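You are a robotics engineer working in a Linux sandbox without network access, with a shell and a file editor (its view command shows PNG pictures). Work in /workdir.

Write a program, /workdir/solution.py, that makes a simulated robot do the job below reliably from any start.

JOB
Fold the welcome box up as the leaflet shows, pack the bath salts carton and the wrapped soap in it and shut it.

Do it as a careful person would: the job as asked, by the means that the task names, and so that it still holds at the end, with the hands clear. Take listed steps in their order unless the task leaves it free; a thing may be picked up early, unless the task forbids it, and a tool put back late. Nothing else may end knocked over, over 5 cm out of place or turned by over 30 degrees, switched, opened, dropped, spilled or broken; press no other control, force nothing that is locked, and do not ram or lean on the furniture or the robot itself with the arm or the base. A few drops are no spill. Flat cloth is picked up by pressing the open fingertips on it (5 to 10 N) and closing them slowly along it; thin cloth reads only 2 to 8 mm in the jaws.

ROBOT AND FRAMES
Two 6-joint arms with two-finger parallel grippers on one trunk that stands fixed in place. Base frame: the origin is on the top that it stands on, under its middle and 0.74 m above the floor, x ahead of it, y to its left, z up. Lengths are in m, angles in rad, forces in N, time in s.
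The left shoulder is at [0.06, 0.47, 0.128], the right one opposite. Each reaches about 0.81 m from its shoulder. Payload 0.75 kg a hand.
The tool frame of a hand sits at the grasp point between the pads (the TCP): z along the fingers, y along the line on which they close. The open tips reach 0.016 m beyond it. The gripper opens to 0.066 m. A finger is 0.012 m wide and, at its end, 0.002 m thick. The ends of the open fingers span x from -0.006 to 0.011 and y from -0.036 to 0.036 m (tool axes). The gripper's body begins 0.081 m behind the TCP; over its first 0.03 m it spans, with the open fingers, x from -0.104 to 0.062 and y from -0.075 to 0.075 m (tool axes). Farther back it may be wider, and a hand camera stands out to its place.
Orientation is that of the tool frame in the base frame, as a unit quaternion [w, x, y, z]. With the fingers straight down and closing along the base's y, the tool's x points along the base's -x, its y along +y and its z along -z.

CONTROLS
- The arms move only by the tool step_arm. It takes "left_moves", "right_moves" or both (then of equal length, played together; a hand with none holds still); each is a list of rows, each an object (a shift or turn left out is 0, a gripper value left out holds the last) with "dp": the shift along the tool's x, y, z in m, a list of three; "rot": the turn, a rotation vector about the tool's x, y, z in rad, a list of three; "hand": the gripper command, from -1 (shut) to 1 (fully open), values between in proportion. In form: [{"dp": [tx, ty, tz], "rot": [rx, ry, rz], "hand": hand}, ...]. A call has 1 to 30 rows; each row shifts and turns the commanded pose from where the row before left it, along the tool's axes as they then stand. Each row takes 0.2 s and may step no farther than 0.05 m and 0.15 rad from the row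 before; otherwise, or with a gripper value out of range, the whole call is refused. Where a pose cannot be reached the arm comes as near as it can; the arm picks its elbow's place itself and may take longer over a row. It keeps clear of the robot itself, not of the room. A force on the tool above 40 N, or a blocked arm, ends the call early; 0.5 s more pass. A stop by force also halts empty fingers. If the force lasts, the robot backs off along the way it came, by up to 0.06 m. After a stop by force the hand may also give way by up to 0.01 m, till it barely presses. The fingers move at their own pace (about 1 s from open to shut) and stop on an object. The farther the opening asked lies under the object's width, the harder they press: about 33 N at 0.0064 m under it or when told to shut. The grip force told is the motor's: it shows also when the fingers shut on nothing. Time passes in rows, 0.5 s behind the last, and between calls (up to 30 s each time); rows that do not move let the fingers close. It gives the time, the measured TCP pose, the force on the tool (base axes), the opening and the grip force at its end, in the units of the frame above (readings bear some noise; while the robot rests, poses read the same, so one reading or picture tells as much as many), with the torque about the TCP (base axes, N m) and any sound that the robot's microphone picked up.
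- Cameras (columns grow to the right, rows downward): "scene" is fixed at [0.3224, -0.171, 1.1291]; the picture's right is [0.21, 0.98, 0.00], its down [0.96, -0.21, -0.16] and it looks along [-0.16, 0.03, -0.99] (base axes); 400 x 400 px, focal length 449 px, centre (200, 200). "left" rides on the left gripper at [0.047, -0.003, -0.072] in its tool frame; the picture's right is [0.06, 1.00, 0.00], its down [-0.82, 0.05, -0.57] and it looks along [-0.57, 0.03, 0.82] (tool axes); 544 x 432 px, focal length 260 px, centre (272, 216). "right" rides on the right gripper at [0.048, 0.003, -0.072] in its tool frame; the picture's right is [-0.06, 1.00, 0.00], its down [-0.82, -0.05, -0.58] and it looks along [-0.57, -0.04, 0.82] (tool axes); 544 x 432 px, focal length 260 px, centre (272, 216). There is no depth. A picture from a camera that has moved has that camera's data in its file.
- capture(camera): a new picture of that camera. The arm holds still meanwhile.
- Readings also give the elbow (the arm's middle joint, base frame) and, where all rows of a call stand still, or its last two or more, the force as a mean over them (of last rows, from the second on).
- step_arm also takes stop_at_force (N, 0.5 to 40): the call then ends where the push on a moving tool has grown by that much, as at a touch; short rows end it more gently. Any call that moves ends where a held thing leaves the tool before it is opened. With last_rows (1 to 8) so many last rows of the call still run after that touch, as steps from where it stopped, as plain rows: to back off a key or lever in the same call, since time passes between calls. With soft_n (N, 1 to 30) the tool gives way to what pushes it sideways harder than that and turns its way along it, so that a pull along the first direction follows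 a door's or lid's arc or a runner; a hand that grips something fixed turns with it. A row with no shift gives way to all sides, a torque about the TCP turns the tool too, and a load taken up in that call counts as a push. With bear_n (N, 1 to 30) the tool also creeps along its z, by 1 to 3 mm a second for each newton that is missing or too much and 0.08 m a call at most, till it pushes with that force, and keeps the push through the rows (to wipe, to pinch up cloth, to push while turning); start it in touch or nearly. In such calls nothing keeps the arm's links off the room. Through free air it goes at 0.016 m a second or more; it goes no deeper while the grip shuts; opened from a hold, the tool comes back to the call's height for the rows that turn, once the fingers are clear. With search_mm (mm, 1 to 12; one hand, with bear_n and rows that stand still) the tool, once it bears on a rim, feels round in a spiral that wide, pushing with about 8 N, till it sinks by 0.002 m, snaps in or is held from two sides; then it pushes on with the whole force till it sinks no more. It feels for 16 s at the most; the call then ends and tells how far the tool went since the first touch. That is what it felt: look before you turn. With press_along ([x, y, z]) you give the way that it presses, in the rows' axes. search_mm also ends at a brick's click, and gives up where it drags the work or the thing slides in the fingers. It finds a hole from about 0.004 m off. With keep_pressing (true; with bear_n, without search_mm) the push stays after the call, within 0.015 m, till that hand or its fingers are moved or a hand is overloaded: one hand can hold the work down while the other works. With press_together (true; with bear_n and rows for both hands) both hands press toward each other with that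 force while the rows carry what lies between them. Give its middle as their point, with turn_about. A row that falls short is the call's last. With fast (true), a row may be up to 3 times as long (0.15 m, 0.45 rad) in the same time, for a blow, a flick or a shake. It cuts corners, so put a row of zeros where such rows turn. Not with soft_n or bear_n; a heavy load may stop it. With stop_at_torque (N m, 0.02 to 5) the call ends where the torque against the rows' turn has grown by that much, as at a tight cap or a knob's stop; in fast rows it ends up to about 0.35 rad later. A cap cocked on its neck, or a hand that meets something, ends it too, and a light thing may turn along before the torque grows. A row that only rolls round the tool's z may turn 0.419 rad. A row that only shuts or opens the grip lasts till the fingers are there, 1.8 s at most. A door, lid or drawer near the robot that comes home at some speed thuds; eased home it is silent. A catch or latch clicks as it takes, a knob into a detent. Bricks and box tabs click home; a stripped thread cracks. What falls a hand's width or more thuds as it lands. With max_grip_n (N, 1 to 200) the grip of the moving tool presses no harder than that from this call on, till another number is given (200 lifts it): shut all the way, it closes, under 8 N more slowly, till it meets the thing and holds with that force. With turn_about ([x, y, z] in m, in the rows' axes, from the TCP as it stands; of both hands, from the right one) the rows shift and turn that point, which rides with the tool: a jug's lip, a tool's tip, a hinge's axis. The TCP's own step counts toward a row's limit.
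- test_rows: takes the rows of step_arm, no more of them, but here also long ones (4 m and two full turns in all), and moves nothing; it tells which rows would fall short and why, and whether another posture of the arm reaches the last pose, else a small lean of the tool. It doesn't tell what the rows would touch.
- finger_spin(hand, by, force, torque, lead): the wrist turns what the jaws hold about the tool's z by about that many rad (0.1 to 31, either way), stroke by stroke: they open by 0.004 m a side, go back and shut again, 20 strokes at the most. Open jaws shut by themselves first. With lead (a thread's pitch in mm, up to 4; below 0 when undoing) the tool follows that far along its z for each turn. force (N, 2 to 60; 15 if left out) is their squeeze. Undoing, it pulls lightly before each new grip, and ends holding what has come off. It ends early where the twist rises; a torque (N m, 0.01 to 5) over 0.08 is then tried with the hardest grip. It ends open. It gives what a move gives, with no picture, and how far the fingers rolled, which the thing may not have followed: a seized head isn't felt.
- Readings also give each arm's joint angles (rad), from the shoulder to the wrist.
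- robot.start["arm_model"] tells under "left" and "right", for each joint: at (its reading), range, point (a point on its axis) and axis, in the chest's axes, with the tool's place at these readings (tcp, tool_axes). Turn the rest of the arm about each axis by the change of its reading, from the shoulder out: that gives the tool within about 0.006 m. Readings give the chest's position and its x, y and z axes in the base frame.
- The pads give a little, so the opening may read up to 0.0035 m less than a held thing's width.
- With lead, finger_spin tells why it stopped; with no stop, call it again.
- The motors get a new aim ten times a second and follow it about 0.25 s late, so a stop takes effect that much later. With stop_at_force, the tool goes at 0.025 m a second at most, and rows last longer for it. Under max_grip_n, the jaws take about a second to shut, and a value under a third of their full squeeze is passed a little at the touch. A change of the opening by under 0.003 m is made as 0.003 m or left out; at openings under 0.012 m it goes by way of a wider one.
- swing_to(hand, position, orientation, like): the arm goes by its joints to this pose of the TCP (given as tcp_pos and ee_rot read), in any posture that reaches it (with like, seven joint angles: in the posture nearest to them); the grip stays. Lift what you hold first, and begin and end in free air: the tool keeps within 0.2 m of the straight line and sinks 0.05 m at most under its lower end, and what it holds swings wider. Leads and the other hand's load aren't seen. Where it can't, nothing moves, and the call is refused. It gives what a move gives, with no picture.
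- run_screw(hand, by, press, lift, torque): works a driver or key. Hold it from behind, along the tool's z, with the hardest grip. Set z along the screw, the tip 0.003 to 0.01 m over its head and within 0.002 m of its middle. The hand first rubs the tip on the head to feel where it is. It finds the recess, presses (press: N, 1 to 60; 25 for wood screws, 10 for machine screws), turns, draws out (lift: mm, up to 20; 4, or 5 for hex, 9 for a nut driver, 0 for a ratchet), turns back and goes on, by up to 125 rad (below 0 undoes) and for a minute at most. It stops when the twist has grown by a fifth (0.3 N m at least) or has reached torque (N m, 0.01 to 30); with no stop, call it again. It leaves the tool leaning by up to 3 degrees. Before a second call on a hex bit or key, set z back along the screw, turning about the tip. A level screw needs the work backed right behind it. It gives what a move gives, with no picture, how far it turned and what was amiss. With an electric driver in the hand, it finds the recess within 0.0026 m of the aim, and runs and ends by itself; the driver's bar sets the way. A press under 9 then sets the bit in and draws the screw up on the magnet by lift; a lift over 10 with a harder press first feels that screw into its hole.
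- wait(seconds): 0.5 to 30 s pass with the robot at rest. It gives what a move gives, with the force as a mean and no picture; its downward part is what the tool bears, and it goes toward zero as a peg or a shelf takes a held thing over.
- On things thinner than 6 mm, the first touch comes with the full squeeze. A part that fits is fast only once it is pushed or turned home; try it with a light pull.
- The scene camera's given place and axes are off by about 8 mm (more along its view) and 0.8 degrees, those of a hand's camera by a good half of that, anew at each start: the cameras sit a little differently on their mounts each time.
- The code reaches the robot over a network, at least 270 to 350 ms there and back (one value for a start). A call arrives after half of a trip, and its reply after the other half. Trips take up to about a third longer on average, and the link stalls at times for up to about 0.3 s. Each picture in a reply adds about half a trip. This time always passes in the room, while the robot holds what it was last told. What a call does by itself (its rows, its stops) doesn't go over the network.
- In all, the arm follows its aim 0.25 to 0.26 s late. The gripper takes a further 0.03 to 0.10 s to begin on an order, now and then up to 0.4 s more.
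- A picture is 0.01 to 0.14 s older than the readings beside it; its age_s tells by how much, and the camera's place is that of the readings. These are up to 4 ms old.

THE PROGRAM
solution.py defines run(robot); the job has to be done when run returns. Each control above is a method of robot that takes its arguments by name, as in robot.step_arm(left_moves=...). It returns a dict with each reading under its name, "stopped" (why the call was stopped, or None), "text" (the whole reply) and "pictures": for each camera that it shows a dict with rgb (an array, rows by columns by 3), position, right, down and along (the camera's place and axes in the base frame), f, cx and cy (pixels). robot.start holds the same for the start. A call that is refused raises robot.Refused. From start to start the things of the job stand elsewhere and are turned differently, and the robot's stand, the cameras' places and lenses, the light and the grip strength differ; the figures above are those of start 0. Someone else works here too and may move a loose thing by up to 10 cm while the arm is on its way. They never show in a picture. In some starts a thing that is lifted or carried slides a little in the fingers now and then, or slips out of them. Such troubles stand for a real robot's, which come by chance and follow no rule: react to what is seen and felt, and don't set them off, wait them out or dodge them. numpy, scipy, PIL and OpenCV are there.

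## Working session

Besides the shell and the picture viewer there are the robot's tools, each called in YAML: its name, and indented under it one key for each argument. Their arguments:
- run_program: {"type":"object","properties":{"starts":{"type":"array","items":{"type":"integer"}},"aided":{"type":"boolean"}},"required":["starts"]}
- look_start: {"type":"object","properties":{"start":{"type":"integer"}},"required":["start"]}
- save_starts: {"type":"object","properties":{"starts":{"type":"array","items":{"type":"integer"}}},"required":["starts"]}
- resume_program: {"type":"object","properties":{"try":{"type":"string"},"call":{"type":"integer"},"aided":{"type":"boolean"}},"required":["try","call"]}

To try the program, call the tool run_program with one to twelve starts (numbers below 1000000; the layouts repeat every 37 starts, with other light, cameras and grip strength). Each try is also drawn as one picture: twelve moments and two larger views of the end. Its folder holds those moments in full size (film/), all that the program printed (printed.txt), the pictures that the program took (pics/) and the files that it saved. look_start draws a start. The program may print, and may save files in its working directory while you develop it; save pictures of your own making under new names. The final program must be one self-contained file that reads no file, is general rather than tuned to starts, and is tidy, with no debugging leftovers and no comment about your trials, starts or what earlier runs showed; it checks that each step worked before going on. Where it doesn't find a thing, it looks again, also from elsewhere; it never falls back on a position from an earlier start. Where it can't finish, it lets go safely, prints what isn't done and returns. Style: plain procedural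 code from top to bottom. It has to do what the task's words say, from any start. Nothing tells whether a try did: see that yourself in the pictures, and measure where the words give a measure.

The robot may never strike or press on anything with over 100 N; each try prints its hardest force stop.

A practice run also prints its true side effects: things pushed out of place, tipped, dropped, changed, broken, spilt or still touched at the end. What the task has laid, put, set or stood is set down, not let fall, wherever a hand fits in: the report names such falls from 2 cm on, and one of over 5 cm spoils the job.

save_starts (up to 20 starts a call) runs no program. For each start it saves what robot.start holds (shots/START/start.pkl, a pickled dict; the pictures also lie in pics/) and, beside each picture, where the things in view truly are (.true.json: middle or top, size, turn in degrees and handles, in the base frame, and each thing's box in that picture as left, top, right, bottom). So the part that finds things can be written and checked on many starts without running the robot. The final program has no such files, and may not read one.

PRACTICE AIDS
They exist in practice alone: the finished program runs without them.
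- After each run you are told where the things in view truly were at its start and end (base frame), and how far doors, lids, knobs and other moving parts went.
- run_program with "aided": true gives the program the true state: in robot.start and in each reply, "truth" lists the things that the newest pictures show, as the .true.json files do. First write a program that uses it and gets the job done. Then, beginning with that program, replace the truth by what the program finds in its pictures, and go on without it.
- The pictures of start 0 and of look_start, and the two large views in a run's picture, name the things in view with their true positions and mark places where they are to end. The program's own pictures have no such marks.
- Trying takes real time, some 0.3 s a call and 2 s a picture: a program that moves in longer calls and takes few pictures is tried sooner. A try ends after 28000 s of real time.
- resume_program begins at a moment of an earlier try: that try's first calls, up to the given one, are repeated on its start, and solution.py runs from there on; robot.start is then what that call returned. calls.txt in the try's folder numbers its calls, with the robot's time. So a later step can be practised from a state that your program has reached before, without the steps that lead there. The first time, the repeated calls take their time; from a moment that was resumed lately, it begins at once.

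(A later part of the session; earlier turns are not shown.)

```bash
cd /workdir && cat src/steps.py | head -520
```

```text
# ---------------------------------------------------------------- handling the card
# A state is a pose of the box, taken from where it now lies, with its fold angles.
# The poses of a way are in the box's frame. Each hand works at the end of the box that is nearer to it.

HEEL = np.array([0.0085, 0, 0.016])
NARROW = 0.002
HERE = np.eye(4)
SIDE_WALL = ("outer", "rim", "inner")
EARS = ("front ear", "back ear")


def side_of(hand):
    return 1 if (hand == "left") == (world["facing"] > 0) else -1


def sided(name, hand):
    return name + ("+" if side_of(hand) > 0 else "-")


def latched(hand):
    return world["tabs"][hand] >= 2


def begun(hand):
    return world["angles"][sided("outer", hand)] > 25


def state(pose=HERE, **angles):
    return pose, dict(world["angles"], **angles)


def sweep(start, end, step=10):
    return np.linspace(start, end, int(abs(end - start) / step) + 2)


def leaning(place, side, lean, azimuth, roll=0, point=TIP):
    """The tool standing on a place and leaning out over one end of the box."""
    out = np.array([side * cos(azimuth), sin(azimuth), 0])
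    z = -out * sin(lean) - EZ * cos(lean)
    return tool_pose(place, z, rot(z * np.radians(side * roll)) @ (out * cos(lean) - EZ * sin(lean)), point)


def plan(hand, options, states, gap, box=None, things=None):
    box = world["box"] if box is None else box
    return best_way(hand, [(cost, box @ np.array(poses), label) for cost, poses, label in options],
                    [box_points(box @ pose, angles) for pose, angles in states], gap,
                    surroundings(hand) if things is None else things)


def watch(hand):
    """Bring the hand to where its camera has the box in view."""
    side = side_of(hand)
    options = [(0.004 * abs(azimuth + 30) + far, [leaning([side * far * cos(azimuth), far * sin(azimuth), 0.13 + far / 2], side, 25, azimuth)], None)
               for azimuth in (-30, -15, 0, 20) for far in (0.17, 0.22, 0.28)]
    _, Q, _ = plan(hand, options, [state()], FULL_GAP, things=surroundings(hand) + [0, 0, 0, 0.02])
    try:
        travel(hand, REST[hand] if Q is None else Q[0])
    except Trouble:
        rest(hand)


def look(worked=()):
    """Measure the box's place and folds; those just worked on may have come to any angle."""
    for hand in HANDS:
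        if not arms[hand]["at work"]:
            watch(hand)
    fixed = {sided(name, hand) for hand in HANDS for name in SIDE_WALL + EARS if latched(hand)}
    world["angles"].update(dict.fromkeys(fixed, 90.0))
    doubts = {name: 100 if name in worked else 15 for name, angle in world["angles"].items()
              if name not in fixed and (angle or name in worked)}
    views, expected = take_views(), world["angles"]
    for attempt in range(4):
        if attempt == 2:
            views, world["angles"] = views[:2] + overview(), expected
            seek_box(views)
        fit_box(views, dict.fromkeys(doubts, 100) if attempt == 3 else doubts)
        if agreement(views) > (0.53, 0.42, 0.5, 0.33)[attempt]:
            return views
    raise Trouble("the box is not in sight")


def approach(hand, options, states, gap):
    """Bring the hand to the start of the best way and see that the box is still there; gives the way's label."""
    _, Q, label = plan(hand, options, states, gap)
    if Q is None:
        raise NoRoom("no room for the %s hand" % hand)
    travel(hand, Q[0], gap)
    if not arms[other(hand)]["at work"] and agreement([take_view(other(hand)), take_view("scene")]) < 0.25:
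        raise Trouble("the box is no longer where it was")
    arms[hand]["at work"] = True
    return label


def follow(hand, poses, step=0.015):
    move(hand, [world["box"] @ T for T in poses], step)


def work_card(hand, way):
    """Follow poses, each with its opening, while the card slides between the fingers."""
    for T, gap in way:
        for attempt in range(3):
            try:
                move(hand, [world["box"] @ T], 0.008, None if gap == arms[hand]["gap"] else gap)
                break
            except Trouble as trouble:
                if "left the tool" not in str(trouble) or attempt == 2:
                    raise


def pinches(panel, spots, states):
    """Ways to lead a panel through states, pinched at one of the spots (cost, x, y, heading) on the flat blank."""
    frames = [pose @ panel_frames(angles)[panel] for pose, angles in states]
    middle = 2 * CARD if panel.startswith("outer") else CARD / 2
    options = []
    for cost, x, y, heading in spots:
        z = np.array([cos(heading), sin(heading), 0])
        for flip in (1, -1):
            grasp = tool_pose([x, y, middle], z, flip * np.cross(EZ, z))
            poses = [F @ grasp for F in frames]
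            options.append((cost, [drawn_back(poses[0], 0.05), *poses, drawn_back(poses[-1], 0.05)], grasp))
    return options


def pinch(hand, panel, spots, states, gap=0.04):
    arms[hand]["holds"] = panel, approach(hand, pinches(panel, spots, states), states[:1] + states, gap)
    lead(hand, states[:1])
    shut, least = (0.0025, 0.0042) if panel.startswith("outer") else (0, 0.0004)
    set_gap(hand, shut)
    if felt_gap(hand) < least:
        raise Trouble("the %s hand missed the card" % hand)


def lead(hand, states):
    panel, grasp = arms[hand]["holds"]
    follow(hand, [pose @ panel_frames(angles)[panel] @ grasp for pose, angles in states])
    world["angles"] = dict(states[-1][1])


def let_set(seconds=2):
    """Give an overbent crease time to take its set."""
    act("wait", seconds=seconds)


def let_go(hand):
    """Ease off, open and draw back; a stop on the way is no reason to stay."""
    arm = arms[hand]
    for _ in range(3):
        if not arm["at work"]:
            return
        with suppress(Trouble):
            if arm["push"].any():
                move(hand, [shifted(aim(hand), z=0 if "holds" in arm else 0.004)], 0.002, push=np.zeros(3))
            if arm.pop("holds", None):
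                set_gap(hand, max(arm["gap"], 0.032))
            move(hand, [drawn_back(aim(hand), 0.055)], 0.02)
            arm["at work"] = False
    if arm["at work"]:
        raise Trouble("the %s hand cannot get clear" % hand)


def let_go_both():
    for hand in sorted(HANDS, key=lambda hand: arms[hand]["push"].any()):
        let_go(hand)


def presses(hand, spots, azimuths, leans=(20, 30, 39)):
    """Ways to put the fingertips on flat card; fingers that lean farther can catch in it."""
    side = side_of(hand)
    return [(0.05 * k, [shifted(T, z=0.05), T], T) for k, (x, y) in enumerate(spots) for azimuth in azimuths for lean in leans
            for roll in (0, 75) for T in [leaning([side * x, y, CARD], side, lean, azimuth, roll, HEEL)]]


def hold_down(hand, states, leans=(30, 20)):
    """Pin the box to the table by this hand's side wall: press on it while it lies flat, pinch it once it stands."""
    side = side_of(hand)
    if latched(hand):
        spots = [(0.1 * k, side * (0.113 + lean / 7500), -lean / 1200, 90 + side * (90 - lean)) for k, lean in enumerate(leans)]
        pinch(hand, sided("outer", hand), spots, states, 0.032)
        bear(hand, 7)
    elif begun(hand):
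        raise NoRoom("the %s hand has nothing to hold the box by" % hand)
    else:
        T = approach(hand, presses(hand, [(0.125, 0), (0.165, -0.02)], (0, -25)), states, NARROW)
        press_on(hand, world["box"] @ T, 8)


# ---------------------------------------------------------------- the front and back walls

def station():
    """Where the box is made up: midway between the arms, with room for the lid behind it."""
    ahead = world["clutter"][abs(world["clutter"][:, 1]) < 0.25, 0].min(initial=1.0)
    return on_table(0.26 if world["facing"] else np.clip(ahead - 0.17, 0.177, 0.19), 0, world["facing"] - np.pi / 2)


def away_from(goal, distance, turn):
    offset = inv(goal) @ world["box"]
    return np.linalg.norm(offset[:2, 3]) > distance or abs(yaw_of(offset)) > np.radians(turn)


def card_room(poses, angles, all_lifted=False):
    """The card's room to the robot's feet, under which it passes unless lifted, and to the clutter, at poses (x, y, yaw)."""
    points = box_points(HERE, angles)
    points = points[points[:, 2] < 0.06][::3]
    feet, clutter = from_map(world["room"], placed(poses, points)).transpose(2, 0, 1)
    return np.c_[feet[:, (points[:, 2] > 0.003) | all_lifted].min(1), clutter.min(1)]


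def front_spots(hand, leans=range(-20, 50, 10)):
    side = side_of(hand)
    return [(0.003 * abs(lean), side * 0.045, -0.093, 90 + side * lean) for lean in leans]


def overhang(box, hand):
    return -inland(apply(box, [side_of(hand) * 0.045, -0.093, 0]))


def rising():
    return [state(front=angle) for angle in (20, 40, 65, 90, 115)]


def edge_place():
    """A hand and a place at the table's edge, to which the blank can slide, where that hand can raise the front wall."""
    best, states = (-np.inf, None, None), rising()
    for hand in HANDS:
        out = (overhang(world["box"], hand) - 0.036) * np.cos(world["facing"])
        shifts = [(out, y) for y in sorted(np.arange(-0.15, 0.16, 0.015), key=abs)]
        for shift in [(0, 0)] + shifts if abs(out) < 0.014 else shifts:
            box, cost = shifted(world["box"], *shift), 0.3 * any(shift) + 2 * abs(shift[1])
            way_in = card_room(np.linspace(flat_pose(box), [station()[0, 3], *flat_pose(box)[1:]], 12), states[3][1])
            room = min(way_in[:, 0].min() / 0.02, way_in[0, 1] / 0.02, 1)
            if room > 0.2 and room - cost > best[0]:
                ease, _, _ = plan(hand, pinches("front", front_spots(hand, range(-20, 70, 10)), states), states[:1] + states,
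                                  FULL_GAP, box, scenery())
                best = max(best, (min(ease, room) - cost, hand, box), key=lambda way: way[0])
    if best[1] is None:
        raise Trouble("no place to take hold of the front wall")
    return best[1:]


def slide(goal):
    """Draw the flat blank along the table under two shut fingertips."""
    shift = (inv(world["box"]) @ goal)[:3, 3] * 1.1
    ways = {}
    for hand in HANDS:
        azimuth = np.degrees(np.arctan2(shift[1], side_of(hand) * shift[0]))
        ways[hand] = [(cost + 0.005 * abs(off), poses + [shifted(T, *shift), shifted(poses[0], *shift)], T) for off in (0, -35, 35, -70, 70)
                      for cost, poses, T in presses(hand, [(0.04, 0.035), (0.04, 0.15)], (azimuth + off, azimuth + off + 180), [35])[::2]]
    hand = max(HANDS, key=lambda hand: plan(hand, ways[hand], [state()], NARROW, things=scenery())[0])
    rest(other(hand))
    press_on(hand, world["box"] @ approach(hand, ways[hand], [state()], NARROW), 13)
    move(hand, [shifted(aim(hand), *world["box"][:3, :3] @ shift)], 0.012)
    world["box"] = goal


def raise_front():
    """Slide the front wall out over the table's edge; once it is there, pinch it and bend it up."""
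    hand, goal = edge_place()
    if clear_way([world["box"], goal]):
        return
    if away_from(goal, 0.001, 1):
        return slide(goal)
    rest(other(hand))
    pinch(hand, "front", front_spots(hand, range(-20, 70, 10)), rising(), FULL_GAP)
    lead(hand, [state(front=angle) for angle in [*sweep(20, 115, 6), *sweep(110, 65, 6)]])


def tipping():
    """The floor tipped up and over the back wall, which stays on the table."""
    return [state(turn_about(PANELS["back"]["pivot"], EX, -np.radians(angle)), back=angle,
                  front=np.interp(angle, (100, 140), (90, 120)) - angle) for angle in range(0, 141, 5)]


def back_presses(hand):
    return presses(hand, [(0.06, 0.104), (0.06, 0.125)], (0, 10, 20, 30, 45, 60))


def tipping_ease(box, hand):
    """How freely this hand could tip the floor there while the other holds the back wall down."""
    states, things = [state()] + tipping()[::4], scenery()
    ease, Q, _ = plan(hand, pinches("front", front_spots(hand), states), states[:1] + states, 0.035, box, things)
    if Q is None:
        return ease
    things = np.concatenate([things] + [arm_balls(hand, q, 0) for q in Q[2:8]])
    return min(ease, plan(other(hand), back_presses(other(hand)), states[1:7:5], NARROW, box, things)[0])


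def route_to(goal):
    """The arc to a place (x, y, yaw) that leaves the box most room, or None where there is too little."""
    straight, angles = np.linspace(flat_pose(world["box"]), goal, 13), state(front=85)[1]
    bulge = sin(np.linspace(0, 180, 13))[:, None]

    def score(bends):
        room = card_room((straight + bulge * bends[:, None]).reshape(-1, 3), angles).reshape(len(bends), -1)
        return -np.exp(-room / 0.005).mean(1) - np.linalg.norm(bends * [1, 1, 0.1], axis=1)

    route = straight + bulge * search(score, (0, 0, 0), (0.08, 0.08, 0.6), (0.02, 0.02, 0.15), 3)[0]
    room = card_room(route, angles).min(1)
    return [on_table(*pose) for pose in route] if room.min() > min(room[0], 0) - 0.003 else None


def tipping_place():
    """A hand and a place, here or as near as can be, with room to tip the floor over."""
    here = flat_pose(world["box"])
    places = np.r_[[here], flat_pose(station()) + np.mgrid[-0.2:0.2:0.01, -0.2:0.2:0.01, -0.63:0.64:0.07].reshape(3, -1).T]
    room = np.concatenate([card_room(part, state(front=90)[1], True).min(1) for part in np.array_split(places, 30)])
    merit = 15 * np.minimum(room, 0.016) - np.linalg.norm((places - here) * [1, 1, 0.1], axis=1)
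    merit[0] += 0.03
    merit[(room < 0.002) | (inland(places) < 0)] = -np.inf
    best = (-np.inf, None, None)
    while merit.max() > -np.inf and best[0] < 0.5:
        place, staying = places[merit.argmax()], merit.argmax() == 0
        box, route = on_table(*place), route_to(place)
        if route:
            best = max(best, *[(tipping_ease(box, hand) + 0.35 * staying, hand, box) for hand in HANDS], key=lambda way: way[0])
        judged = 0.005 if staying else 0.02 if route else 0.04
        merit[np.linalg.norm((places - place) * [1, 1, 0.2], axis=1) < judged] = -np.inf
    if best[1] is None:
        raise NoRoom("no room to fold the back wall")
    return best[1:]


def carry(goal):
    """Pinch the front wall and slide the box to a place, or as far toward it as one hand can."""
    box, upright, route = world["box"], max(world["angles"]["front"], 85), route_to(flat_pose(goal))
    if not route:
        raise NoRoom("no room to move the box")
    if clear_way(route):
        return

    def way(count):
        return [state()] + [state(inv(box) @ pose, front=upright) for pose in route[:count]] + [state(inv(box) @ route[count - 1])]

    def merit(choice):
        hand, count = choice
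        some = way(count)[::2]
        return 0.22 * count + plan(hand, pinches("front", front_spots(hand), some), some[:1] + some, 0.035, things=scenery())[0]

    hand, count = max(product(HANDS, (13, 9, 5)), key=merit)
    rest(other(hand))
    pinch(hand, "front", front_spots(hand), way(count)[::2], 0.035)
    lead(hand, way(count))
    world["box"] = route[count - 1]


def steer(hand, goal):
    """Shift the pinched box until it is seen at a place close by."""
    for _ in range(3):
        if away_from(goal, 0.003, 1):
            move(hand, [goal @ inv(world["box"]) @ aim(hand)], 0.005)
            world["box"] = goal
            look()
    if away_from(goal, 0.008, 3):
        raise Trouble("the box does not follow the %s hand" % hand)


def fold_back():
    """Crease the back wall by tipping the floor over it, at a place with room for that."""
    hand, goal = tipping_place()
    if away_from(goal, 0.03, 8):
        return carry(goal)
    if clear_way([world["box"], goal]):
        return
    holder, states, there = other(hand), tipping(), inv(world["box"]) @ goal
    rest(holder)
    pinch(hand, "front", front_spots(hand), [state()] + [(there @ pose, angles) for pose, angles in states[::4]], 0.035)
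    lead(hand, [state(front=angle) for angle in sweep(world["angles"]["front"], 90, 6)])
    steer(hand, goal)
    panel, grasp = arms[hand]["holds"]
    swept = [arm_balls(hand, inverse(hand, world["box"] @ pose @ panel_frames(angles)[panel] @ grasp), 0) for pose, angles in states[:21:4]]
    _, Q, T = plan(holder, back_presses(holder), states[:21:20], NARROW, things=np.concatenate([surroundings(holder)] + swept))
    if Q is None:
        raise NoRoom("no room to hold the back wall down")
    travel(holder, Q[0], NARROW)
    arms[holder]["at work"] = True
    press_on(holder, world["box"] @ T, 8)
    lead(hand, states[:21])
    bear(hand, 6)
    move(holder, [drawn_back(aim(holder), 0.05)], push=np.zeros(3))
    let_go(holder)
    rest(holder)
    lead(hand, states[21:])
    let_set()
    push_down(hand, 0)  # a floor that is pushed down on its way back shoves the box along
    lead(hand, [(shifted(pose, z=0.004 * (angles["back"] > 60)), angles) for pose, angles in states[::-1]])
    world["angles"].update(back=62, lid=5)
    lead(hand, [state(front=angle) for angle in [*sweep(90, 120, 6), *sweep(114, 62, 6)]])


def pushing(panel, side, angles, first, last, face=-1):
    """The way of shut fingertips that push a panel round its crease, from a first to a last touch (x, y, lean, azimuth)."""
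    way = []
    for angle, (x, y, lean, azimuth) in zip(angles, np.linspace(first, last, len(angles))):
        F = panel_frames(state(**{panel: angle})[1])[panel]
        T = leaning(apply(F, [side * x, y, CARD * (face > 0)]), side, lean, azimuth)
        T = shifted(T, *face * F[:3, 2] * (abs(F[:3, 2] @ T[:3, :2]) @ [0.0085, 0.003]))
        way.append(shifted(T, z=max(0.013 - apply(T, TIP)[2], 0)))
    return way


def push_over(hand, panel, bend, touches, behind=0.0, farther=()):
    """Push a panel well past square, and farther until it resists, so that it springs back to about square."""
    side, now = side_of(hand), world["angles"][panel]
    angles, options = sweep(now - 24, bend, 8), []
    for k, (first, last) in enumerate(touches):
        way = pushing(panel, side, angles, first, last)
        back = [T for T, angle in zip(way, angles) if angle > 64][::-1]
        way.insert(0, shifted(way[0], y=behind))
        options.append((0.03 * k, [drawn_back(way[0], 0.05)] + way, (way, back, last)))
    way, back, last = approach(hand, options, [state(**{panel: max(angle, now)}) for angle in [now, now, *angles]], NARROW)
    follow(hand, way, 0.025)
    free = felt_force(hand)[2]
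    for T in pushing(panel, side, farther, last, last):
        if felt_force(hand)[2] - free < 9:
            follow(hand, [T])
    let_set(3)
    follow(hand, back, 0.025)
    world["angles"][panel] = 88
    let_go(hand)


def square_front(hand):
    touches = [((x, -0.102, *first), (x, -0.102, *last)) for x in (0.035, 0.055)
               for first in ((45, -50), (45, -30), (36, -60)) for last in ((30, -10), (22, -10))]
    hold_down(other(hand), [state(), state(front=150)])
    push_over(hand, "front", 144, touches, farther=range(146, 165, 2))
    world["angles"].update({sided("front ear", each): -9 for each in HANDS})


def straighten_front(hand):
    states = [state(front=angle) for angle in sweep(world["angles"]["front"], 88, 6)]
    hold_down(other(hand), states)
    pinch(hand, "front", front_spots(hand), states, 0.035)
    lead(hand, states)


def fold_front_ear(hand):
    side, ear = side_of(hand), sided("front ear", hand)
    wall, now = world["angles"]["front"], world["angles"][ear]
    over = [state(front=np.interp(angle, (now, now + 35), (wall, 82)), **{ear: angle}) for angle in sweep(now, 150)]
    back = [state(front=np.interp(angle, (88, 150), (88.5, 82)), **{ear: angle}) for angle in sweep(140, 88)]
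    hold_down(other(hand), [state()])
    pinch(hand, ear, [(0.01 * abs(lean), side * 0.12, -0.083, 90 + side * lean) for lean in range(-10, 30, 10)], over + back, 0.035)
    lead(hand, over)
    let_set()
    lead(hand, back)
    let_go(hand)


def fold_back_ear(hand):
    touches = [((0.123, 0.088, *first), (0.123, 0.076, *last))
               for first in ((45, 0), (38, 10), (54, -10), (36, -5), (34, -15)) for last in ((45, -20), (45, -45), (26, -35))]
    hold_down(other(hand), [state()])
    push_over(hand, sided("back ear", hand), 150, touches, behind=0.022)


# ---------------------------------------------------------------- the side walls

# The inner fingertip's way under the flat side wall (or astride a half-folded one), over the ears and down inside:
# distance from the box's middle (mm), height (mm), lean (degrees), opening (mm).
# It passes close over the wall's top, so that the outer of the two creases there gives first,
# and rises at the end, which lifts the tabs over the floor.
FROM_FLAT = [(235, 50, 45, 2), (215, 14, 45, 2), (168, 12, 45, 2), (160, 32, 45, 2), (146, 53, 45, 2), (124, 67, 42, 2),
             (104, 75, 38, 2), (88, 76, 36, 2), (79, 74, 34, 2), (73, 70, 32, 2), (58, 80, 22, 40), (44, 73, 15, 58)]
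FROM_HALF = [(117, 109, 35, 62), (88, 68, 35, 62), (70, 68, 30, 58), (55, 66, 24, 56)]
INSIDE = [(41, 58, 13, 58), (40, 45, 12, 53), (44, 31, 8, 46), (56, 20, 2, 33), (67, 16, -3, 23), (73, 17, -3, 16),
          (78, 20, -2, 10), (81, 22, 0, 4.5)]


def side_pose(side, tilt, out, height, lean=0, gap=0, y=-13):
    place = np.array([side * (out + cos(lean) * gap / 2), y, height - sin(lean) * gap / 2]) / 1000
    return tool_pose(place, [-side * sin(lean), tilt, -cos(lean)], EY)


def rolls(hand):
    """The box rolled onto its other end, so that a fingertip can slip under this hand's side wall."""
    side = side_of(hand)
    return [turn_about(np.array([-side * 0.0857, 0, 0]), -side * EY, np.radians(angle)) for angle in (0, 5, 10, 15)]


def hold_back_wall(hand):
    """Stand the back wall up by its ear and bear down on that."""
    side, ear, angles = side_of(hand), sided("back ear", hand), world["angles"]
    up = [state(back=angle, **{ear: np.interp(angle, (angles["back"], 92), (angles[ear], 90))}) for angle in sweep(angles["back"], 94.5, 6)]
    pinch(hand, ear, [(0.01 * abs(lean - 40), side * 0.115, 0.085, -90 - side * lean) for lean in range(30, 50, 5)],
          up + [(pose, up[-1][1]) for pose in rolls(other(hand))], 0.035)
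    lead(hand, up)
    bear(hand, 7)


def square_back_wall(hand):
    """See how far the back wall has given way in the hand's grip, and stand it up again."""
    look()
    ear, _ = arms[hand]["holds"]
    arms[hand]["holds"] = ear, inv(world["box"] @ panel_frames(world["angles"])[ear]) @ aim(hand)
    lead(hand, [state(back=angle) for angle in sweep(world["angles"]["back"], 93, 4)])


def lean_lid_back(hand):
    """Bend the lid back, so that its wings are out of the side walls' way."""
    now, options = world["angles"]["lid"], []
    angles = sweep(now + 14, -36)
    for k, touch in enumerate(product([0.03], [0.205], (40, 30, 52), (-45, -60, -30))):
        way = pushing("lid", side_of(hand), angles, touch, touch, 1)
        options.append((0.03 * k, [drawn_back(way[0], 0.05)] + way, way))
    way = approach(hand, options, [state(lid=min(angle, now)) for angle in [now, *angles]], NARROW)
    follow(hand, way)
    let_set()
    follow(hand, way[:1:-1])
    world["angles"]["lid"] = -16
    let_go(hand)


def press_till_click(hand, most):
    for more in np.arange(3, most + 1, 3) - arms[hand]["push"][2]:
        if not latched(hand) and felt_force(hand)[2] < 24:
            push_down(hand, more)
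```

```bash
cd /workdir && sed -n 520,900p src/steps.py
```

```text
def press_tabs_home(hand):
    """Press on the rim of a side wall that stays shut but has not clicked."""
    T = side_pose(side_of(hand), 0.2, 83.3, 59, y=0)
    world["pressed"] = True
    if not latched(other(hand)):
        hold_back_wall(other(hand))
    approach(hand, [(0, [drawn_back(T, 0.04), T], None)], [state()], 0)
    press_on(hand, world["box"] @ T, 10)
    press_till_click(hand, 21)
    world["tabs"][hand] += 0.7  # tabs that stay silent under three such presses are home already


def fold_side(hand):
    """Stand a side wall up, roll it in over the ears and lock its tabs in the floor."""
    side, holder = side_of(hand), other(hand)
    world.update(locking=hand, pressed=False)
    if latched(holder):
        hold_down(holder, [state(pose) for pose in rolls(hand)], (11, 20))
    else:
        hold_back_wall(holder)
    if world["angles"]["lid"] + world["angles"]["back"] > 83:
        lean_lid_back(hand)
    if not latched(holder):
        square_back_wall(holder)
    flat = not begun(hand)
    rows, options = (FROM_FLAT if flat else FROM_HALF) + INSIDE, []
    for k, (tilt, roll) in enumerate(((0.2, 0), (-0.1, 1.2), (-0.2, 1.3))):
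        way = [(side_pose(side, np.interp(lean, (18, 33), (0.2, tilt)), out, height, lean, gap)
                @ turn_about(TIP, side * EZ, np.interp(out, (117, 165), (0, roll))), gap / 1000) for out, height, lean, gap in rows]
        options.append((0.05 * k, [T for T, _ in way], way))
    if flat:
        lead(holder, [state(pose) for pose in rolls(hand)])
    way = approach(hand, options, [state()], rows[0][3] / 1000)
    if flat:
        follow(hand, [T for T, _ in way[1:3]])
        lead(holder, [state(pose) for pose in rolls(hand)[::-1]])
    work_card(hand, way[3 if flat else 1:-len(INSIDE)])
    if not latched(holder):
        push_down(holder, 0)  # a back wall that leans in would be in the rim's way
        lead(holder, [state(back=91)])
    work_card(hand, way[-len(INSIDE):])
    if felt_gap(hand) > 0.009:
        set_gap(hand, FULL_GAP)
        raise Trouble("the side wall did not close")
    world["angles"].update({sided(name, hand): 90.0 for name in SIDE_WALL})
    if not latched(holder):
        let_go(holder)
    follow(hand, [side_pose(side, 0.2, 83.3, 8)], 0.002)
    press_till_click(hand, 12)
    move(hand, [true_pose(hand)], push=np.zeros(3))
    set_gap(hand, 0.04 if latched(hand) else FULL_GAP)
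    move(hand, [drawn_back(aim(hand), 0.02)])
    let_go(hand)


# ---------------------------------------------------------------- the carton and the soap

SEATS = {SALTS: (-0.03, 0.004), SOAP: (0.032, 0.004)}
OVER_WALL = 0.078


def packed(name, slack=0.0):
    """Whether an item lies in the box, clear of where the wings and the tuck flap go."""
    if name not in world["items"]:
        return False
    corners = apply(inv(world["box"]) @ world["items"][name], block_corners(item_block(name)))
    return (abs(corners[:, :2] - [0, 0.005]) - slack < [0.07, 0.055]).all()


def find_item(name):
    if not any(note_item(views, name) for views in look_round()):
        raise Trouble("the %s is not in sight" % name)


def lifted(pose, height):
    """Higher up, and a little away from the lid."""
    return shifted(pose, *world["box"][:3, :3] @ [0, -0.1 * height, height])


def routes_to(name, goals):
    """Free routes (cost, poses) for an item to any of the goals (cost, pose), the lower the better."""
    start, routes = world["items"][name], []
    things = np.r_[scenery(), item_balls(name), balls(box_points(world["box"], world["angles"]))]
    side = np.sign((inv(world["box"]) @ start)[0, 3])

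    def room(poses):
        return min(block_distance(pose, item_block(name), things) for pose in poses)

    for (cost, goal), turn, low in product(goals, (0, np.pi), (0.032, OVER_WALL)):
        end = goal @ frame(rz(turn))
        above = lifted(end, OVER_WALL)
        ways = [(0, [lifted(end, low)])]
        for far, forward_by in ((0.18, 0.02), (0.26, 0.02), (0.2, 0.05)):
            beside = shifted(end, *world["box"][:3, :3] @ [side * far, -forward_by, 0])
            ways.append((far / 3, [shifted(beside, z=low), shifted(beside, z=OVER_WALL), above]))
        for extra, stops in ways:
            way = lines([shifted(start, z=low)] + stops, 0.025)
            if room(way) > min(0.01, room([start, above]) - 0.005):
                routes.append((cost + extra + 3 * low + 0.002 * len(way), [start, *way, end]))
    return routes


def carries(name, routes):
    """Ways to take an item by its long sides and carry it along one of the routes."""
    options = []
    for cost, route in routes:
        poses = np.array([shifted(route[0], z=0.07), *route, lifted(route[-1], OVER_WALL)])
        for lean, flip in product((0, -5, 5, -12, 12, -20, 20), (1, -1)):
            grasp = tool_pose([-0.006 * np.sign(lean), 0, 0.005 - ITEMS[name][2] / 2], [sin(lean), 0, -cos(lean)], flip * EX)
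            options.append((cost + 0.004 * abs(lean), poses @ grasp, (grasp, route)))
    return options


def gripping(hand):
    return link["reply"][hand + "_grasp_force"] > 4


def reach_for(name, goals):
    """Bring a hand over an item that it can carry to one of the goals; gives the hand, the item's pose, the grasp and the route."""
    size, card = ITEMS[name], box_points(HERE, world["angles"])
    lid = balls(apply(world["box"], card[card[:, 2] > 0.062] * [1.2, 1, 1]))
    for _ in range(2):
        start, options = world["items"][name], carries(name, routes_to(name, goals))
        for hand in HANDS:
            rest(hand)
        ways = {hand: best_way(hand, options, [apply(world["box"], card)], size[1], np.r_[surroundings(hand, name), lid])
                for hand in HANDS}
        hand = max(HANDS, key=lambda hand: ways[hand][0])
        _, Q, label = ways[hand]
        if Q is None:
            raise NoRoom("no room to pick up the %s" % name)
        travel(hand, Q[0])
        world["items"][name], fit = find_block([take_view(hand), take_view("scene")], name, size, start, 0.03)
        if fit < 0.3:
            break
        if abs(yaw_of(inv(start) @ world["items"][name])) < 0.25:
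            return hand, world["items"].pop(name), *label
    del world["items"][name]
    raise Trouble("the %s is no longer where it was" % name)


def put(name, goals):
    """Pick an item up, carry it low, and set it down at one of the goals."""
    (hand, seen, grasp, route), size = reach_for(name, goals), ITEMS[name]
    arms[hand]["at work"] = True
    move(hand, [shifted(seen, z=0.04) @ grasp, shifted(seen, z=0.025) @ grasp])
    free = felt_force(hand)[2]
    move(hand, [shifted(seen, z=0.008) @ grasp], 0.004)
    if felt_force(hand)[2] - free > 7:
        raise Trouble("the %s hand came down on the %s" % (hand, name))
    move(hand, [seen @ grasp])
    set_gap(hand, size[1] - 0.005)
    if not gripping(hand) or felt_gap(hand) > size[1] + 0.004:
        set_gap(hand, FULL_GAP)
        raise Trouble("the %s hand missed the %s" % (hand, name))
    try:
        move(hand, [pose @ grasp for pose in route[1:-1] + [shifted(route[-1], z=0.01)]], 0.026)
    except Trouble:
        if gripping(hand):
            reached = np.argmin([np.linalg.norm(pose @ grasp - aim(hand)) for pose in route])
            move(hand, [pose @ grasp for pose in route[reached::-1]])
            set_gap(hand, FULL_GAP)
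        raise
    move(hand, [route[-1] @ grasp], 0.003)
    set_gap(hand, size[1] + 0.006)
    move(hand, [lifted(route[-1], OVER_WALL) @ grasp])
    arms[hand]["at work"] = False
    world["items"][name] = shifted(on_table(*flat_pose(route[-1])), z=size[2] / 2)


def set_aside(name, near, kept_clear):
    """Lay an item down within easy reach, close to a pose and away from the given balls."""
    places = plane(near[:2, 3], 0.36, 0.03).reshape(-1, 3) + EZ * ITEMS[name][2] / 2
    things = np.r_[scenery(), item_balls(name), kept_clear]
    reach = cdist(places[:, :2], [SHOULDER[hand][:2] for hand in HANDS]).min(1)
    free = (cdist(places, things[:, :3]) - things[:, 3]).min(1) > 0.075
    free &= (inland(places) > 0.08) & (abs(reach - 0.33) < 0.12) & (abs(places[:, 1]) < 0.42)
    goals = [(np.linalg.norm(place - near[:3, 3]), frame(near[:3, :3], place)) for place in places[free]]
    put(name, sorted(goals, key=lambda goal: goal[0])[:12:3])


def clear_way(poses):
    """Set aside an item that lies where the card goes along these poses or on to the station; tells if there was one."""
    if all(map(latched, HANDS)):
        return False
    blank = box_points(HERE, dict(world["angles"], front=0))[::3] * [1.15, 1, 0]
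    swept = balls(np.concatenate([apply(pose, blank) for pose in lines(poses + [station()], 0.03)]))
    for name, pose in world["items"].items():
        if block_distance(pose, item_block(name), swept) < 0.012:
            set_aside(name, pose, swept[::2])
            return True
    return False


def free_item(name):
    """Make room round an item that the box hems in: lean the lid back, or move the box away and fetch the item out."""
    hand = HANDS[int(world["items"][name][1, 3] < 0)]
    if world["angles"]["lid"] + world["angles"]["back"] > 81:
        hold_down(other(hand), [state()])
        lean_lid_back(hand)
    elif not away_from(station(), 0.05, 15):
        carry(station() @ frame(p=(-0.1 * side_of(hand), 0, 0)))
    else:
        set_aside(name, station() @ on_table(0.22 * side_of(hand), 0, np.pi / 2), balls(box_points(station(), world["angles"])))
        carry(station())


def pack(name):
    """Lay an item at a free end of the box."""
    x, y = SEATS[name]
    seats = [world["box"] @ frame(ry(-np.sign(at) * 0.08) @ rz(np.pi / 2), (at, y, CARD + ITEMS[name][2] / 2 + 0.002)) for at in (x, -x)]
    try:
        put(name, [(0, max(seats, key=lambda seat: min(block_distance(seat, item_block(name), item_balls(name)), 0.008)))])
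    except NoRoom:
        free_item(name)


# ---------------------------------------------------------------- the lid

def fold_wing(hand):
    side, wing, angles = side_of(hand), sided("wing", hand), world["angles"]
    over = [state(lid=np.interp(angle, (20, 90), (angles["lid"], -8)), tuck=angles["tuck"] - 35 * (angle > 115), **{wing: angle})
            for angle in sweep(angles[wing], 135)]
    back = [state(lid=-8, **{wing: angle}) for angle in sweep(125, 80)]
    hold_down(other(hand), [state()])
    pinch(hand, wing, [(0.01 * abs(lean - 30), side * 0.11, 0.192, -90 - side * lean) for lean in range(10, 50, 10)], over + back[2:])
    lead(hand, over)
    let_set()
    lead(hand, back)
    let_go(hand)


def fold_tuck(hand):
    side, angles = side_of(hand), world["angles"]
    over = [state(tuck=angle, lid=np.interp(angle, (60, 123), (angles["lid"], -29))) for angle in sweep(angles["tuck"], 123)]
    back = [state(tuck=angle, lid=np.interp(angle, (75, 123), (-3, -29))) for angle in sweep(115, 75)]
    hold_down(other(hand), [state()])
    pinch(hand, "tuck", [(0.01 * abs(lean - 40), side * 0.015, 0.257, -90 - side * lean) for lean in range(30, 55, 5)], over + back)
    lead(hand, over)
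    let_set()
    lead(hand, back)
    let_go(hand)


def squeeze_wing(hand):
    """Squeeze a wing flat onto the lid from the side, so that it stays turned in past square."""
    side, wing, options = side_of(hand), sided("wing", hand), []
    lid = panel_frames(world["angles"])["lid"]
    for lean in (15, 25, 35):
        for flip in (1, -1):
            way = []
            for angle in sweep(world["angles"][wing] - 12, 169, 14):
                behind = np.interp(angle, (100, 150), (0.014, 0))
                gap = 0.032 * sin(angle) + CARD + behind
                place = [side * (0.0775 + 0.032 * cos(angle)), 0.174, gap / 2 - behind]
                way.append((lid @ tool_pose(place, [-side * cos(lean), -sin(lean), 0], flip * EY), gap))
            options.append((0.01 * abs(lean - 25), [drawn_back(way[0][0], 0.04)] + [T for T, _ in way], way))
    hold_down(other(hand), [state()])
    way = approach(hand, options, [state()], 0.05)
    work_card(hand, way)
    let_set()
    work_card(hand, way[-2:0:-1])
    world["angles"][wing] = 99
    let_go(hand)


def closing(side, flip, tilt):
    """The open hand's way that brings the lid over, turns the tuck flap in behind the front wall and presses both home."""
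    def astride(behind, before):
        z = np.cross(unit(behind - before), EX) * cos(tilt) - side * EX * sin(tilt)
        return tool_pose((behind + before) / 2, z, flip * EX), np.linalg.norm(behind - before)

    def spot(panel, y, lid, tuck):
        return apply(panel_frames(state(lid=lid, tuck=tuck)[1])[panel], [0, y, 0])

    tuck = world["angles"]["tuck"]
    over = [(lid, tuck) for lid in sweep(min(world["angles"]["lid"] - 4, 45), 52, 14)]
    tucking = [(52, tuck), (52, 90), (55, 112), (62, 114), (67, 112), (71, 104)]
    home = [(74, 98), (80, 95), (85, 92), (88, 90), (90, 90), (91.5, 90)]
    way = [astride(tip, tip - FULL_GAP * np.array([0, cos(8), -sin(8)])) for tip in [spot("lid", 0.2086, *each) for each in over]]
    way += [astride(spot("lid", 0.1926, *each), spot("tuck", 0.2526, *each)) for each in tucking]
    way += [astride(tip, tip - 0.05 * EY) for tip in [spot("lid", 0.1976, *each) for each in home]]
    return way, [state(lid=lid, tuck=tuck) for lid, tuck in over[:1] + over + tucking + home]


def shut_lid(hand):
    side, holder, options = side_of(hand), other(hand), []
    rims = [(0.01 * abs(lean - 45), [drawn_back(T, 0.05), T], T) for lean in (38, 45, 52) for flip in (1, -1)
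            for T in [tool_pose([-side * 0.084, -0.01, 0.0585], [side * sin(lean), 0, -cos(lean)], flip * EY)]]
    press_on(holder, world["box"] @ approach(holder, rims, [state()], 0), 7)
    for flip in (1, -1):
        for tilt in (8, 16, 24):
            way, states = closing(side, flip, tilt)
            options.append((0.005 * tilt, [drawn_back(way[0][0], 0.06)] + [T for T, _ in way], way))
    work_card(hand, approach(hand, options, states, FULL_GAP))
    let_set()
    world["angles"].update(dict.fromkeys(("lid", "tuck", "wing+", "wing-"), 90.0))
    let_go(hand)


# ---------------------------------------------------------------- the job

def next_step(tries):
    """The first thing that is not yet as the leaflet shows it: its name, what it changes, its step and argument."""
    angles = world["angles"]

    def short(fold, good, enough):
        return angles[fold] < (good if tries[fold] < 2 else enough)

    def in_turn(name, right_first=False):
        return HANDS[(tries[name] + right_first) % 2]

    tray = all(map(latched, HANDS))
    if tray and angles["lid"] + angles["back"] > 176:
        return None
    for name in ITEMS:
        if name not in world["items"] and (tray or tries[name + " found"] < 2):
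            return name + " found", [], find_item, name
        if tray and not packed(name, 0.006 * (tries[name + " packed"] - 1)):
            return name + " packed", [name], pack, name
    ears_flat = max(angles[sided(ear, hand)] for ear in EARS for hand in HANDS) < 30
    if angles["front"] < 30 and ears_flat:
        return "front wall up", ["front"], raise_front
    if angles["back"] < 50 and ears_flat:
        return "back wall up", ["front", "back"], fold_back
    if away_from(station(), *((0.008, 3) if world.get("cramped") else (0.025, 8))) and angles["lid"] < 30:
        return "box between the arms", [], carry, station()
    if short("front", 82, 60) and ears_flat:
        return "front", ["front"], square_front, in_turn("front", world["box"][1, 3] < -0.008)
    for hand in HANDS:
        for ear, step in zip(EARS, (fold_front_ear, fold_back_ear)):
            if short(sided(ear, hand), 72, 62) and all(latched(each) or not begun(each) for each in HANDS):
                return sided(ear, hand), [sided(ear, hand)], step, hand
    if abs(angles["front"] - 88) > 3 and not any(map(latched, HANDS)) and tries["front square"] < 2 + tries[sided("side wall", "left")]:
        return "front square", ["front"], straighten_front, next(filter(begun, HANDS), in_turn("front square"))
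    for hand in HANDS:
        folds = [sided(name, hand) for name in SIDE_WALL]
        if not latched(hand):
            standing = angles[folds[0]] > 83 and not world.get("pressed")
            return sided("side wall", hand), folds, press_tabs_home if standing else fold_side, hand
    for hand in HANDS:
        if angles[sided("wing", hand)] < 55:
            return sided("wing crease", hand), [sided("wing", hand), "lid"], fold_wing, hand
    if short("tuck", 55, 40):
        return "tuck", ["tuck", "lid"], fold_tuck, in_turn("tuck")
    for hand in HANDS:
        if short(sided("wing", hand), 89, 84) or not tries[sided("wing", hand)]:
            return sided("wing", hand), [sided("wing", hand), "lid"], squeeze_wing, hand
    return "lid shut", ["lid"], shut_lid, in_turn("lid shut")


def do_job(tries):
    while step := next_step(tries):
        name, changed, action, *arguments = step
        tries[name] += 1
        if tries[name] > (14 if name.endswith("wall up") else 7):
            raise Trouble(name)
        aboard = {item: inv(world["box"]) @ pose for item, pose in world["items"].items()
                  if tries[item + " packed"] and packed(item, 0.03) and item not in changed}
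        try:
            world["cramped"] = False
            action(*arguments)
        except Trouble as trouble:
            print("%s: %s" % (name, trouble))
            world["cramped"] = isinstance(trouble, NoRoom)
        let_go_both()
        views = look(changed)
        for item in list(world["items"]):
            if item in aboard:
                world["items"][item] = world["box"] @ aboard[item]
            if not note_item(views, item, 0.55 if item in aboard else 0.28) and item in changed:
                del world["items"][item]
```

```bash
cd /workdir && cat src/motion.py src/main.py
```

```text
# ---------------------------------------------------------------- what is known

class Trouble(Exception):
    """A step did not go as planned."""


class NoRoom(Trouble):
    """A step cannot be done where things now stand."""


link = {}
arms = {hand: {"offset": np.zeros(6), "lead": np.zeros(6), "push": np.zeros(3), "gap": FULL_GAP, "at work": False,
               "balked": []} for hand in HANDS}
mounts = dict.fromkeys(HANDS + ("scene",), np.eye(4))
world = {"box": np.eye(4), "angles": dict.fromkeys(NAMES[1:], 0.0), "tabs": dict.fromkeys(HANDS, 0),
         "table": (-1.0, 1.0), "clutter": np.zeros((0, 4)), "items": {}}


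def other(hand):
    return HANDS[hand == "left"]


def sin(degrees):
    return np.sin(np.radians(degrees))


def cos(degrees):
    return np.cos(np.radians(degrees))


def shifted(T, x=0.0, y=0.0, z=0.0):
    return frame(p=(x, y, z)) @ T


def drawn_back(T, distance):
    return T @ frame(p=(0, 0, -distance))


def tool_pose(place, z, x, point=TIP):
    """The tool pose with these axes that has `point` of the tool at `place`."""
    z = unit(z)
    x = unit(np.asarray(x, float) - z * (z @ x))
    R = np.c_[x, np.cross(z, x), z]
    return frame(R, np.asarray(place, float) - R @ point)


# ---------------------------------------------------------------- moving the arms

STIFFNESS = np.array([55, 210, 190, 50, 70, 9.0])
SAG = np.radians([0, 0.12, 0.1, 0.3, 0.2, 0])
FRICTION = np.radians([0.12, 0.13, 0.13, 0.2, 0.2, 0.16])


def act(control, **arguments):
    reply = link["reply"] = getattr(link["robot"], control)(**arguments)
    if "locking" in world:
        world["tabs"][world["locking"]] += reply["text"].count("click")
    return reply


def motor_joints(hand):
    return unchain(read_pose(link["reply"], hand), read_joints(link["reply"], hand))


def true_pose(hand):
    return forward(hand, motor_joints(hand) + arms[hand]["offset"])


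def aim(hand):
    return forward(hand, arms[hand]["aim"])


def felt_force(hand):
    return np.array(link["reply"][hand + "_contact_force"])


def felt_gap(hand):
    return link["reply"][hand + "_finger_gap"]


def command_for(hand, q):
    """The joint angles to ask for, so that the soft joints come to rest at q."""
    arm = arms[hand]
    arm["lead"] = np.clip(arm["lead"] + (q - arm["aim"]) / 0.002, -1, 1)
    arm["aim"] = q
    axes, places, weight = arm_statics(hand, q)
    torque = np.cross(axes, apply(forward(hand, q), TIP) - places) @ arm["push"]
    return q - arm["offset"] - SAG * weight + (FRICTION + 0.0013 * abs(weight)) * arm["lead"] + torque / STIFFNESS


def swing(hand, q):
    """Go straight through joint space: by the robot's own swing, or row by row where it declines."""
    arm = arms[hand]
    arm["push"] = np.zeros(3)
    stops = np.linspace(arm["aim"], q, int(abs(q - arm["aim"]).max() / 1.3) + 2)
    for start, end in zip(stops, stops[1:]):
        asked = command_for(hand, end)
        T = chain(asked)
        x, y, z, w = Rotation.from_matrix(T[:3, :3]).as_quat()
        try:
            act("swing_to", hand=hand, position=(SHOULDER[hand] + T[:3, 3]).tolist(), orientation=[w, x, y, z],
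                like=np.insert(asked * JOINT_SIGNS[hand], 2, 0).tolist())
            arm["sent"] = T
        except link["robot"].Refused:
            arm["aim"] = start
            count = int((abs(end - start) * [16, 16, 16, 11, 11, 11]).sum()) + 2
            move(hand, [forward(hand, p) for p in np.linspace(start, end, count)[1:]], 0.04)
        if link["reply"]["stopped"]:
            take_up_pose(hand)
            raise Trouble(link["reply"]["stopped"])


def take_up_pose(hand):
    """Go on from where the arm really is; a stop also sets the other arm's command to its reading."""
    arm = arms[hand]
    arm["aim"] = motor_joints(hand) + arm["offset"]
    arm["push"] = np.zeros(3)
    arm["sent"] = chain(command_for(hand, arm["aim"]))
    if link["reply"].get("stopped"):
        arms[other(hand)]["sent"] = read_pose(link["reply"], other(hand))


def lines(stops, step):
    """Poses in small steps from each stop to the next."""
    path = [stops[0]]
    for A, B in zip(stops, stops[1:]):
        turn, shift = rotvec(A[:3, :3].T @ B[:3, :3]), B[:3, 3] - A[:3, 3]
        count = int(max(np.linalg.norm(shift) / step, np.linalg.norm(turn) / 0.1)) + 1
        path += [frame(A[:3, :3] @ rot(turn * k / count), A[:3, 3] + shift * k / count) for k in range(1, count + 1)]
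    return path


def row_to(hand, T):
    arm = arms[hand]
    D = inv(arm["sent"]) @ chain(command_for(hand, inverse(hand, T, arm["aim"])))
    shift, turn = D[:3, 3].round(4), rotvec(D[:3, :3]).round(3)
    arm["sent"] = arm["sent"] @ frame(rot(turn), shift)
    return {"dp": shift.tolist(), "rot": turn.tolist()}


def grip_value(gap):
    return float(np.clip(2 * gap / FULL_GAP - 1, -1, 1))


def move(hand, poses, step=0.015, gap=None, push=None):
    """Lead the tool through poses, while the opening and the tip's push change evenly to new values."""
    arm = arms[hand]
    path = lines([aim(hand), *poses], step)
    pushes = np.linspace(arm["push"], arm["push"] if push is None else push, len(path))
    gaps = np.linspace(arm["gap"], arm["gap"] if gap is None else gap, len(path))
    for first in range(1, len(path), 30):
        rows = []
        for T, arm["push"], arm["gap"] in zip(path[first:first + 30], pushes[first:], gaps[first:]):
            rows.append(row_to(hand, T))
            if gap is not None:
                rows[-1]["hand"] = grip_value(arm["gap"])
        try:
            reason = act("step_arm", **{hand + "_moves": rows})["stopped"]
        except link["robot"].Refused as refusal:
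            reason = str(refusal)
        if reason:
            take_up_pose(hand)
            raise Trouble(reason)
        if "out of reach" in link["reply"]["text"] or "would meet" in link["reply"]["text"]:
            take_up_pose(hand)
            arm["balked"].append(arm["aim"])
            raise NoRoom("the %s arm falls short" % hand)


def set_gap(hand, gap):
    if gap != arms[hand]["gap"]:
        arms[hand]["gap"] = gap
        for _ in range(3):
            if not act("step_arm", **{hand + "_moves": [{"hand": grip_value(gap)}]})["stopped"]:
                return
            take_up_pose(hand)


def push_down(hand, force):
    move(hand, [aim(hand)], push=-force * EZ)


def bear(hand, force, free=None):
    """Push down with this force beyond what the hand felt when free."""
    if free is None:
        free = felt_force(hand)[2]
        push_down(hand, force)
    for _ in range(4):
        missing = force - (felt_force(hand)[2] - free)
        if missing > 1.5:
            push_down(hand, min(0.7 * missing, 5) - arms[hand]["push"][2])


def press_on(hand, T, force):
    """Feel down to a surface near the pose T and bear on it."""
    move(hand, [shifted(T, z=0.009)])
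    move(hand, [shifted(T, z=0.004)], 0.002)
    free = felt_force(hand)[2]
    for _ in range(12):
        if felt_force(hand)[2] - free < 2.5:
            move(hand, [shifted(aim(hand), z=-0.001)])
    bear(hand, force, free)


# ---------------------------------------------------------------- keeping clear

BODY = np.array([[(-112, -22, -136), (-60, 22, -95)], [(-62, -15, -135), (-20, 15, -105)],
                 [(20, -12, -92), (62, 12, -64)], [(-22, -75, -111), (22, 75, -81)],
                 [(-30, -35, -225), (30, 35, -111)]]) / 1000
FINGER = np.array([[(-7, 0, 4), (11, 6, 16)], [(-10, 0, -10), (13, 12, 4)], [(-15, 0, -28), (17, 20, -10)],
                   [(-21, 0, -50), (22, 31, -28)], [(-25, 0, -81), (25, 37, -50)]]) / 1000
CORNERS = np.array([(i, j, k) for i in (0, 1) for j in (0, 1) for k in (0, 1)])
POST = np.array([(-0.26 * max(z - 0.07, 0), 0, z, np.interp(z, (0.025, 0.1, 0.7), (0.053, 0.03, 0.05)))
                 for z in np.arange(0, 0.7, 0.025)])
FEET = np.array([(SHOULDER[hand][0] - back, SHOULDER[hand][1], z, radius)
                 for hand in HANDS for back, z, radius in ((0, 0.01, 0.105), (0.11, 0.03, 0.06), (0.16, 0.03, 0.06))])
FIXTURES = np.r_[POST, FEET]
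TRUNK = np.r_[POST, [(*SHOULDER[hand][:2], 0.11, 0.1) for hand in HANDS]]


def hand_blocks(gap):
    finger = FINGER + [0, gap / 2, 0]
    return np.concatenate([BODY, finger, finger * [1, -1, 1]])


def block_corners(blocks):
    return (blocks[:, :1] + CORNERS * (blocks[:, 1:] - blocks[:, :1])).reshape(-1, 3)


def balls(points, radius=0.0):
    return np.c_[points, np.full(len(points), radius)]


def link_balls(hand, q):
    places = arm_statics(hand, q)[1]
    return balls(np.r_[np.linspace(places[0], places[2], 7), np.linspace(places[2], places[3], 10)], 0.04)


def arm_balls(hand, q, gap):
    return np.r_[link_balls(hand, q), balls(apply(forward(hand, q), block_corners(hand_blocks(gap))), 0.005)]


def box_points(box, angles):
    frames = panel_frames(angles)
    return np.concatenate([apply(box @ frames[name], SURFACE[name]) for name in NAMES])


def item_block(name):
    return np.array([[-ITEMS[name] / 2, ITEMS[name] / 2]])


def item_balls(but=None):
    return np.concatenate([np.zeros((0, 4))] + [balls(apply(pose, block_corners(item_block(name)) * [length, 1, 1]))
                                                for name, pose in world["items"].items() if name != but for length in (1, 0.33)])


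def scenery():
    return np.r_[FIXTURES, world["clutter"]]


def surroundings(hand, but=None):
    partner, items = arms[other(hand)], item_balls(but)
    outside = (abs(apply(inv(world["box"]), items[:, :3])[:, :2]) > [0.08, 0.056]).any(1)
    return np.r_[scenery(), items[outside | (world["angles"]["back"] < 50)], arm_balls(other(hand), partner["aim"], partner["gap"])]


def block_distance(T, blocks, things):
    local = apply(inv(T), things[:, :3])
    close = np.linalg.norm(local - [0, 0, -0.1], axis=1) - things[:, 3] < 0.19
    beyond = abs(local[close, None] - blocks.mean(1)) - abs(blocks[:, 1] - blocks[:, 0]) / 2
    distance = np.linalg.norm(np.maximum(beyond, 0), axis=2) + np.minimum(beyond.max(2), 0)
    return (distance - things[close, 3:]).min(initial=0.06)


def ball_distance(a, b):
    return (cdist(a[:, :3], b[:, :3]) - a[:, 3:] - b[:, 3]).min(initial=1.0)


def clearance(hand, q, gap, things, card, handling=False):
    """The least room round the arm; while it handles something, its fingers may touch the card and the table's top."""
    T, blocks, links = forward(hand, q), hand_blocks(gap), link_balls(hand, q)
    parts = np.r_[links, balls(apply(T, block_corners(blocks)))]
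    parts[len(links) + 8 * len(BODY):, 2] += 0.02 * handling
    off_table = np.max([parts[:, 2], world["table"][0] - parts[:, 0], parts[:, 0] - world["table"][1]], 0) - parts[:, 3]
    return min(off_table.min(), block_distance(T, blocks, np.r_[things, links[:7]]),
               block_distance(T, BODY if handling else blocks, balls(card)), ball_distance(links[3:], np.r_[things, balls(card[::4])]))


def willingness(hand, q, gap):
    """From 0 to 1: how readily the robot, which judges its room to itself by the motors' readings, takes this posture."""
    as_read = shifted(chain(q - arms[hand]["offset"]), *SHOULDER[hand])
    return np.interp(block_distance(as_read, hand_blocks(gap), TRUNK), (-0.004, 0.008), (0, 1))


def joint_paths(hand, poses):
    """The joints' way along poses in either wrist posture, each with its room to the limits."""
    first = inverse(hand, poses[0])
    for start in (first, inverse(hand, poses[0], first + np.pi * np.eye(6)[3])):
        Q = [start]
        for T in poses[1:]:
            Q.append(inverse(hand, T, Q[-1]))
        Q = np.unwrap(Q, axis=0)
        wrists = [np.linalg.norm((drawn_back(T, WRIST_TO_TCP)[:3, 3] - SHOULDER[hand])[:2]) for T in poses]
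        yield Q, min((Q - JOINT_RANGE[:, 0]).min(), (JOINT_RANGE[:, 1] - Q).min(), Q[:, 2].min() - 0.45,
                     abs(Q[:, 4]).min() - 0.2, 4 * (min(wrists) - 0.14))


def best_way(hand, options, cards, gap, things):
    """Of (cost, poses, label) options, the one that the arm follows most freely: its score, joint angles and label."""
    def effort(Q):
        return 0.02 * abs(Q[0] - arms[hand]["aim"]).max() + sum(abs(Q - q).max(1).min() < 0.2 for q in arms[hand]["balked"])

    ranked = [(min(room / 0.2, 1), cost + effort(Q), Q, label)
              for cost, poses, label in options for Q, room in joint_paths(hand, poses) if room > 0]
    best = (-np.inf, None, None)
    for ease, cost, Q, label in sorted(ranked, key=lambda way: way[1] - way[0]):
        for k, q in enumerate(Q):
            if ease - cost <= best[0] or ease < 0:
                break
            ease = min(ease, clearance(hand, q, gap, things, cards[min(k, len(cards) - 1)], True) / 0.015,
                       willingness(hand, q, gap))
        if ease - cost > best[0] and ease >= 0:
            best = (ease - cost, Q, label)
    return best


def raised(q, by):
    """The posture with the wrist this much higher, and drawn in toward the shoulder."""
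    T = chain(q)
    out = drawn_back(T, WRIST_TO_TCP)[:2, 3]
    inward = -unit(out) * np.clip(np.linalg.norm(out) - 0.09, 0, 1.2 * by)
    return np.r_[unchain(shifted(T, *inward, by))[:3], q[3:]]


def travel(hand, q, gap=FULL_GAP):
    """Bring the arm to joint angles q by the lowest way that keeps clear of everything."""
    set_gap(hand, gap)
    start, things = arms[hand]["aim"], surroundings(hand)
    card = box_points(world["box"], world["angles"])
    rooms = {}

    def room(a, b):
        key = (a.tobytes(), b.tobytes())
        if key not in rooms:
            count = int((abs(b - a) * [20, 20, 20, 8, 8, 5]).max()) + 2
            rooms[key] = min(clearance(hand, p, gap, things, card) for p in np.linspace(a, b, count))
        return rooms[key]

    enough = min(0.035, room(start, start) - 0.003, room(q, q) - 0.003)
    ways = [[start, q]] + [[start, raised(start, by), raised(q, by), q] for by in (0.05, 0.1, 0.15, 0.22)]
    ways += [[start, raised(start, by), raised(REST[hand], by), raised(q, by), q] for by in (0, 0.08, 0.16)]
    best = (-np.inf, None)
    for way in ways:
        best = max(best, (min(room(a, b) for a, b in zip(way, way[1:])), way), key=lambda pair: pair[0])
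        if best[0] >= enough:
            break
    if best[0] < min(0.0, enough):
        raise Trouble("no free way for the %s arm" % hand)
    for p in best[1][1:]:
        if abs(p - arms[hand]["aim"]).max() > 1e-6:
            swing(hand, p)


REST = {hand: inverse(hand, tool_pose([0.22, side * 0.26, 0.33], [0, -side * sin(22), -cos(22)], side * EY))
        for hand, side in (("left", 1), ("right", -1))}


def rest(hand):
    travel(hand, REST[hand])


def run(robot):
    try:
        raise_arms(robot)
        get_ready()
        do_job(Counter())
        print("The box is folded, packed and shut.")
    except Trouble as trouble:
        print("Not done: %s." % trouble)
        with suppress(Trouble):
            let_go_both()
```

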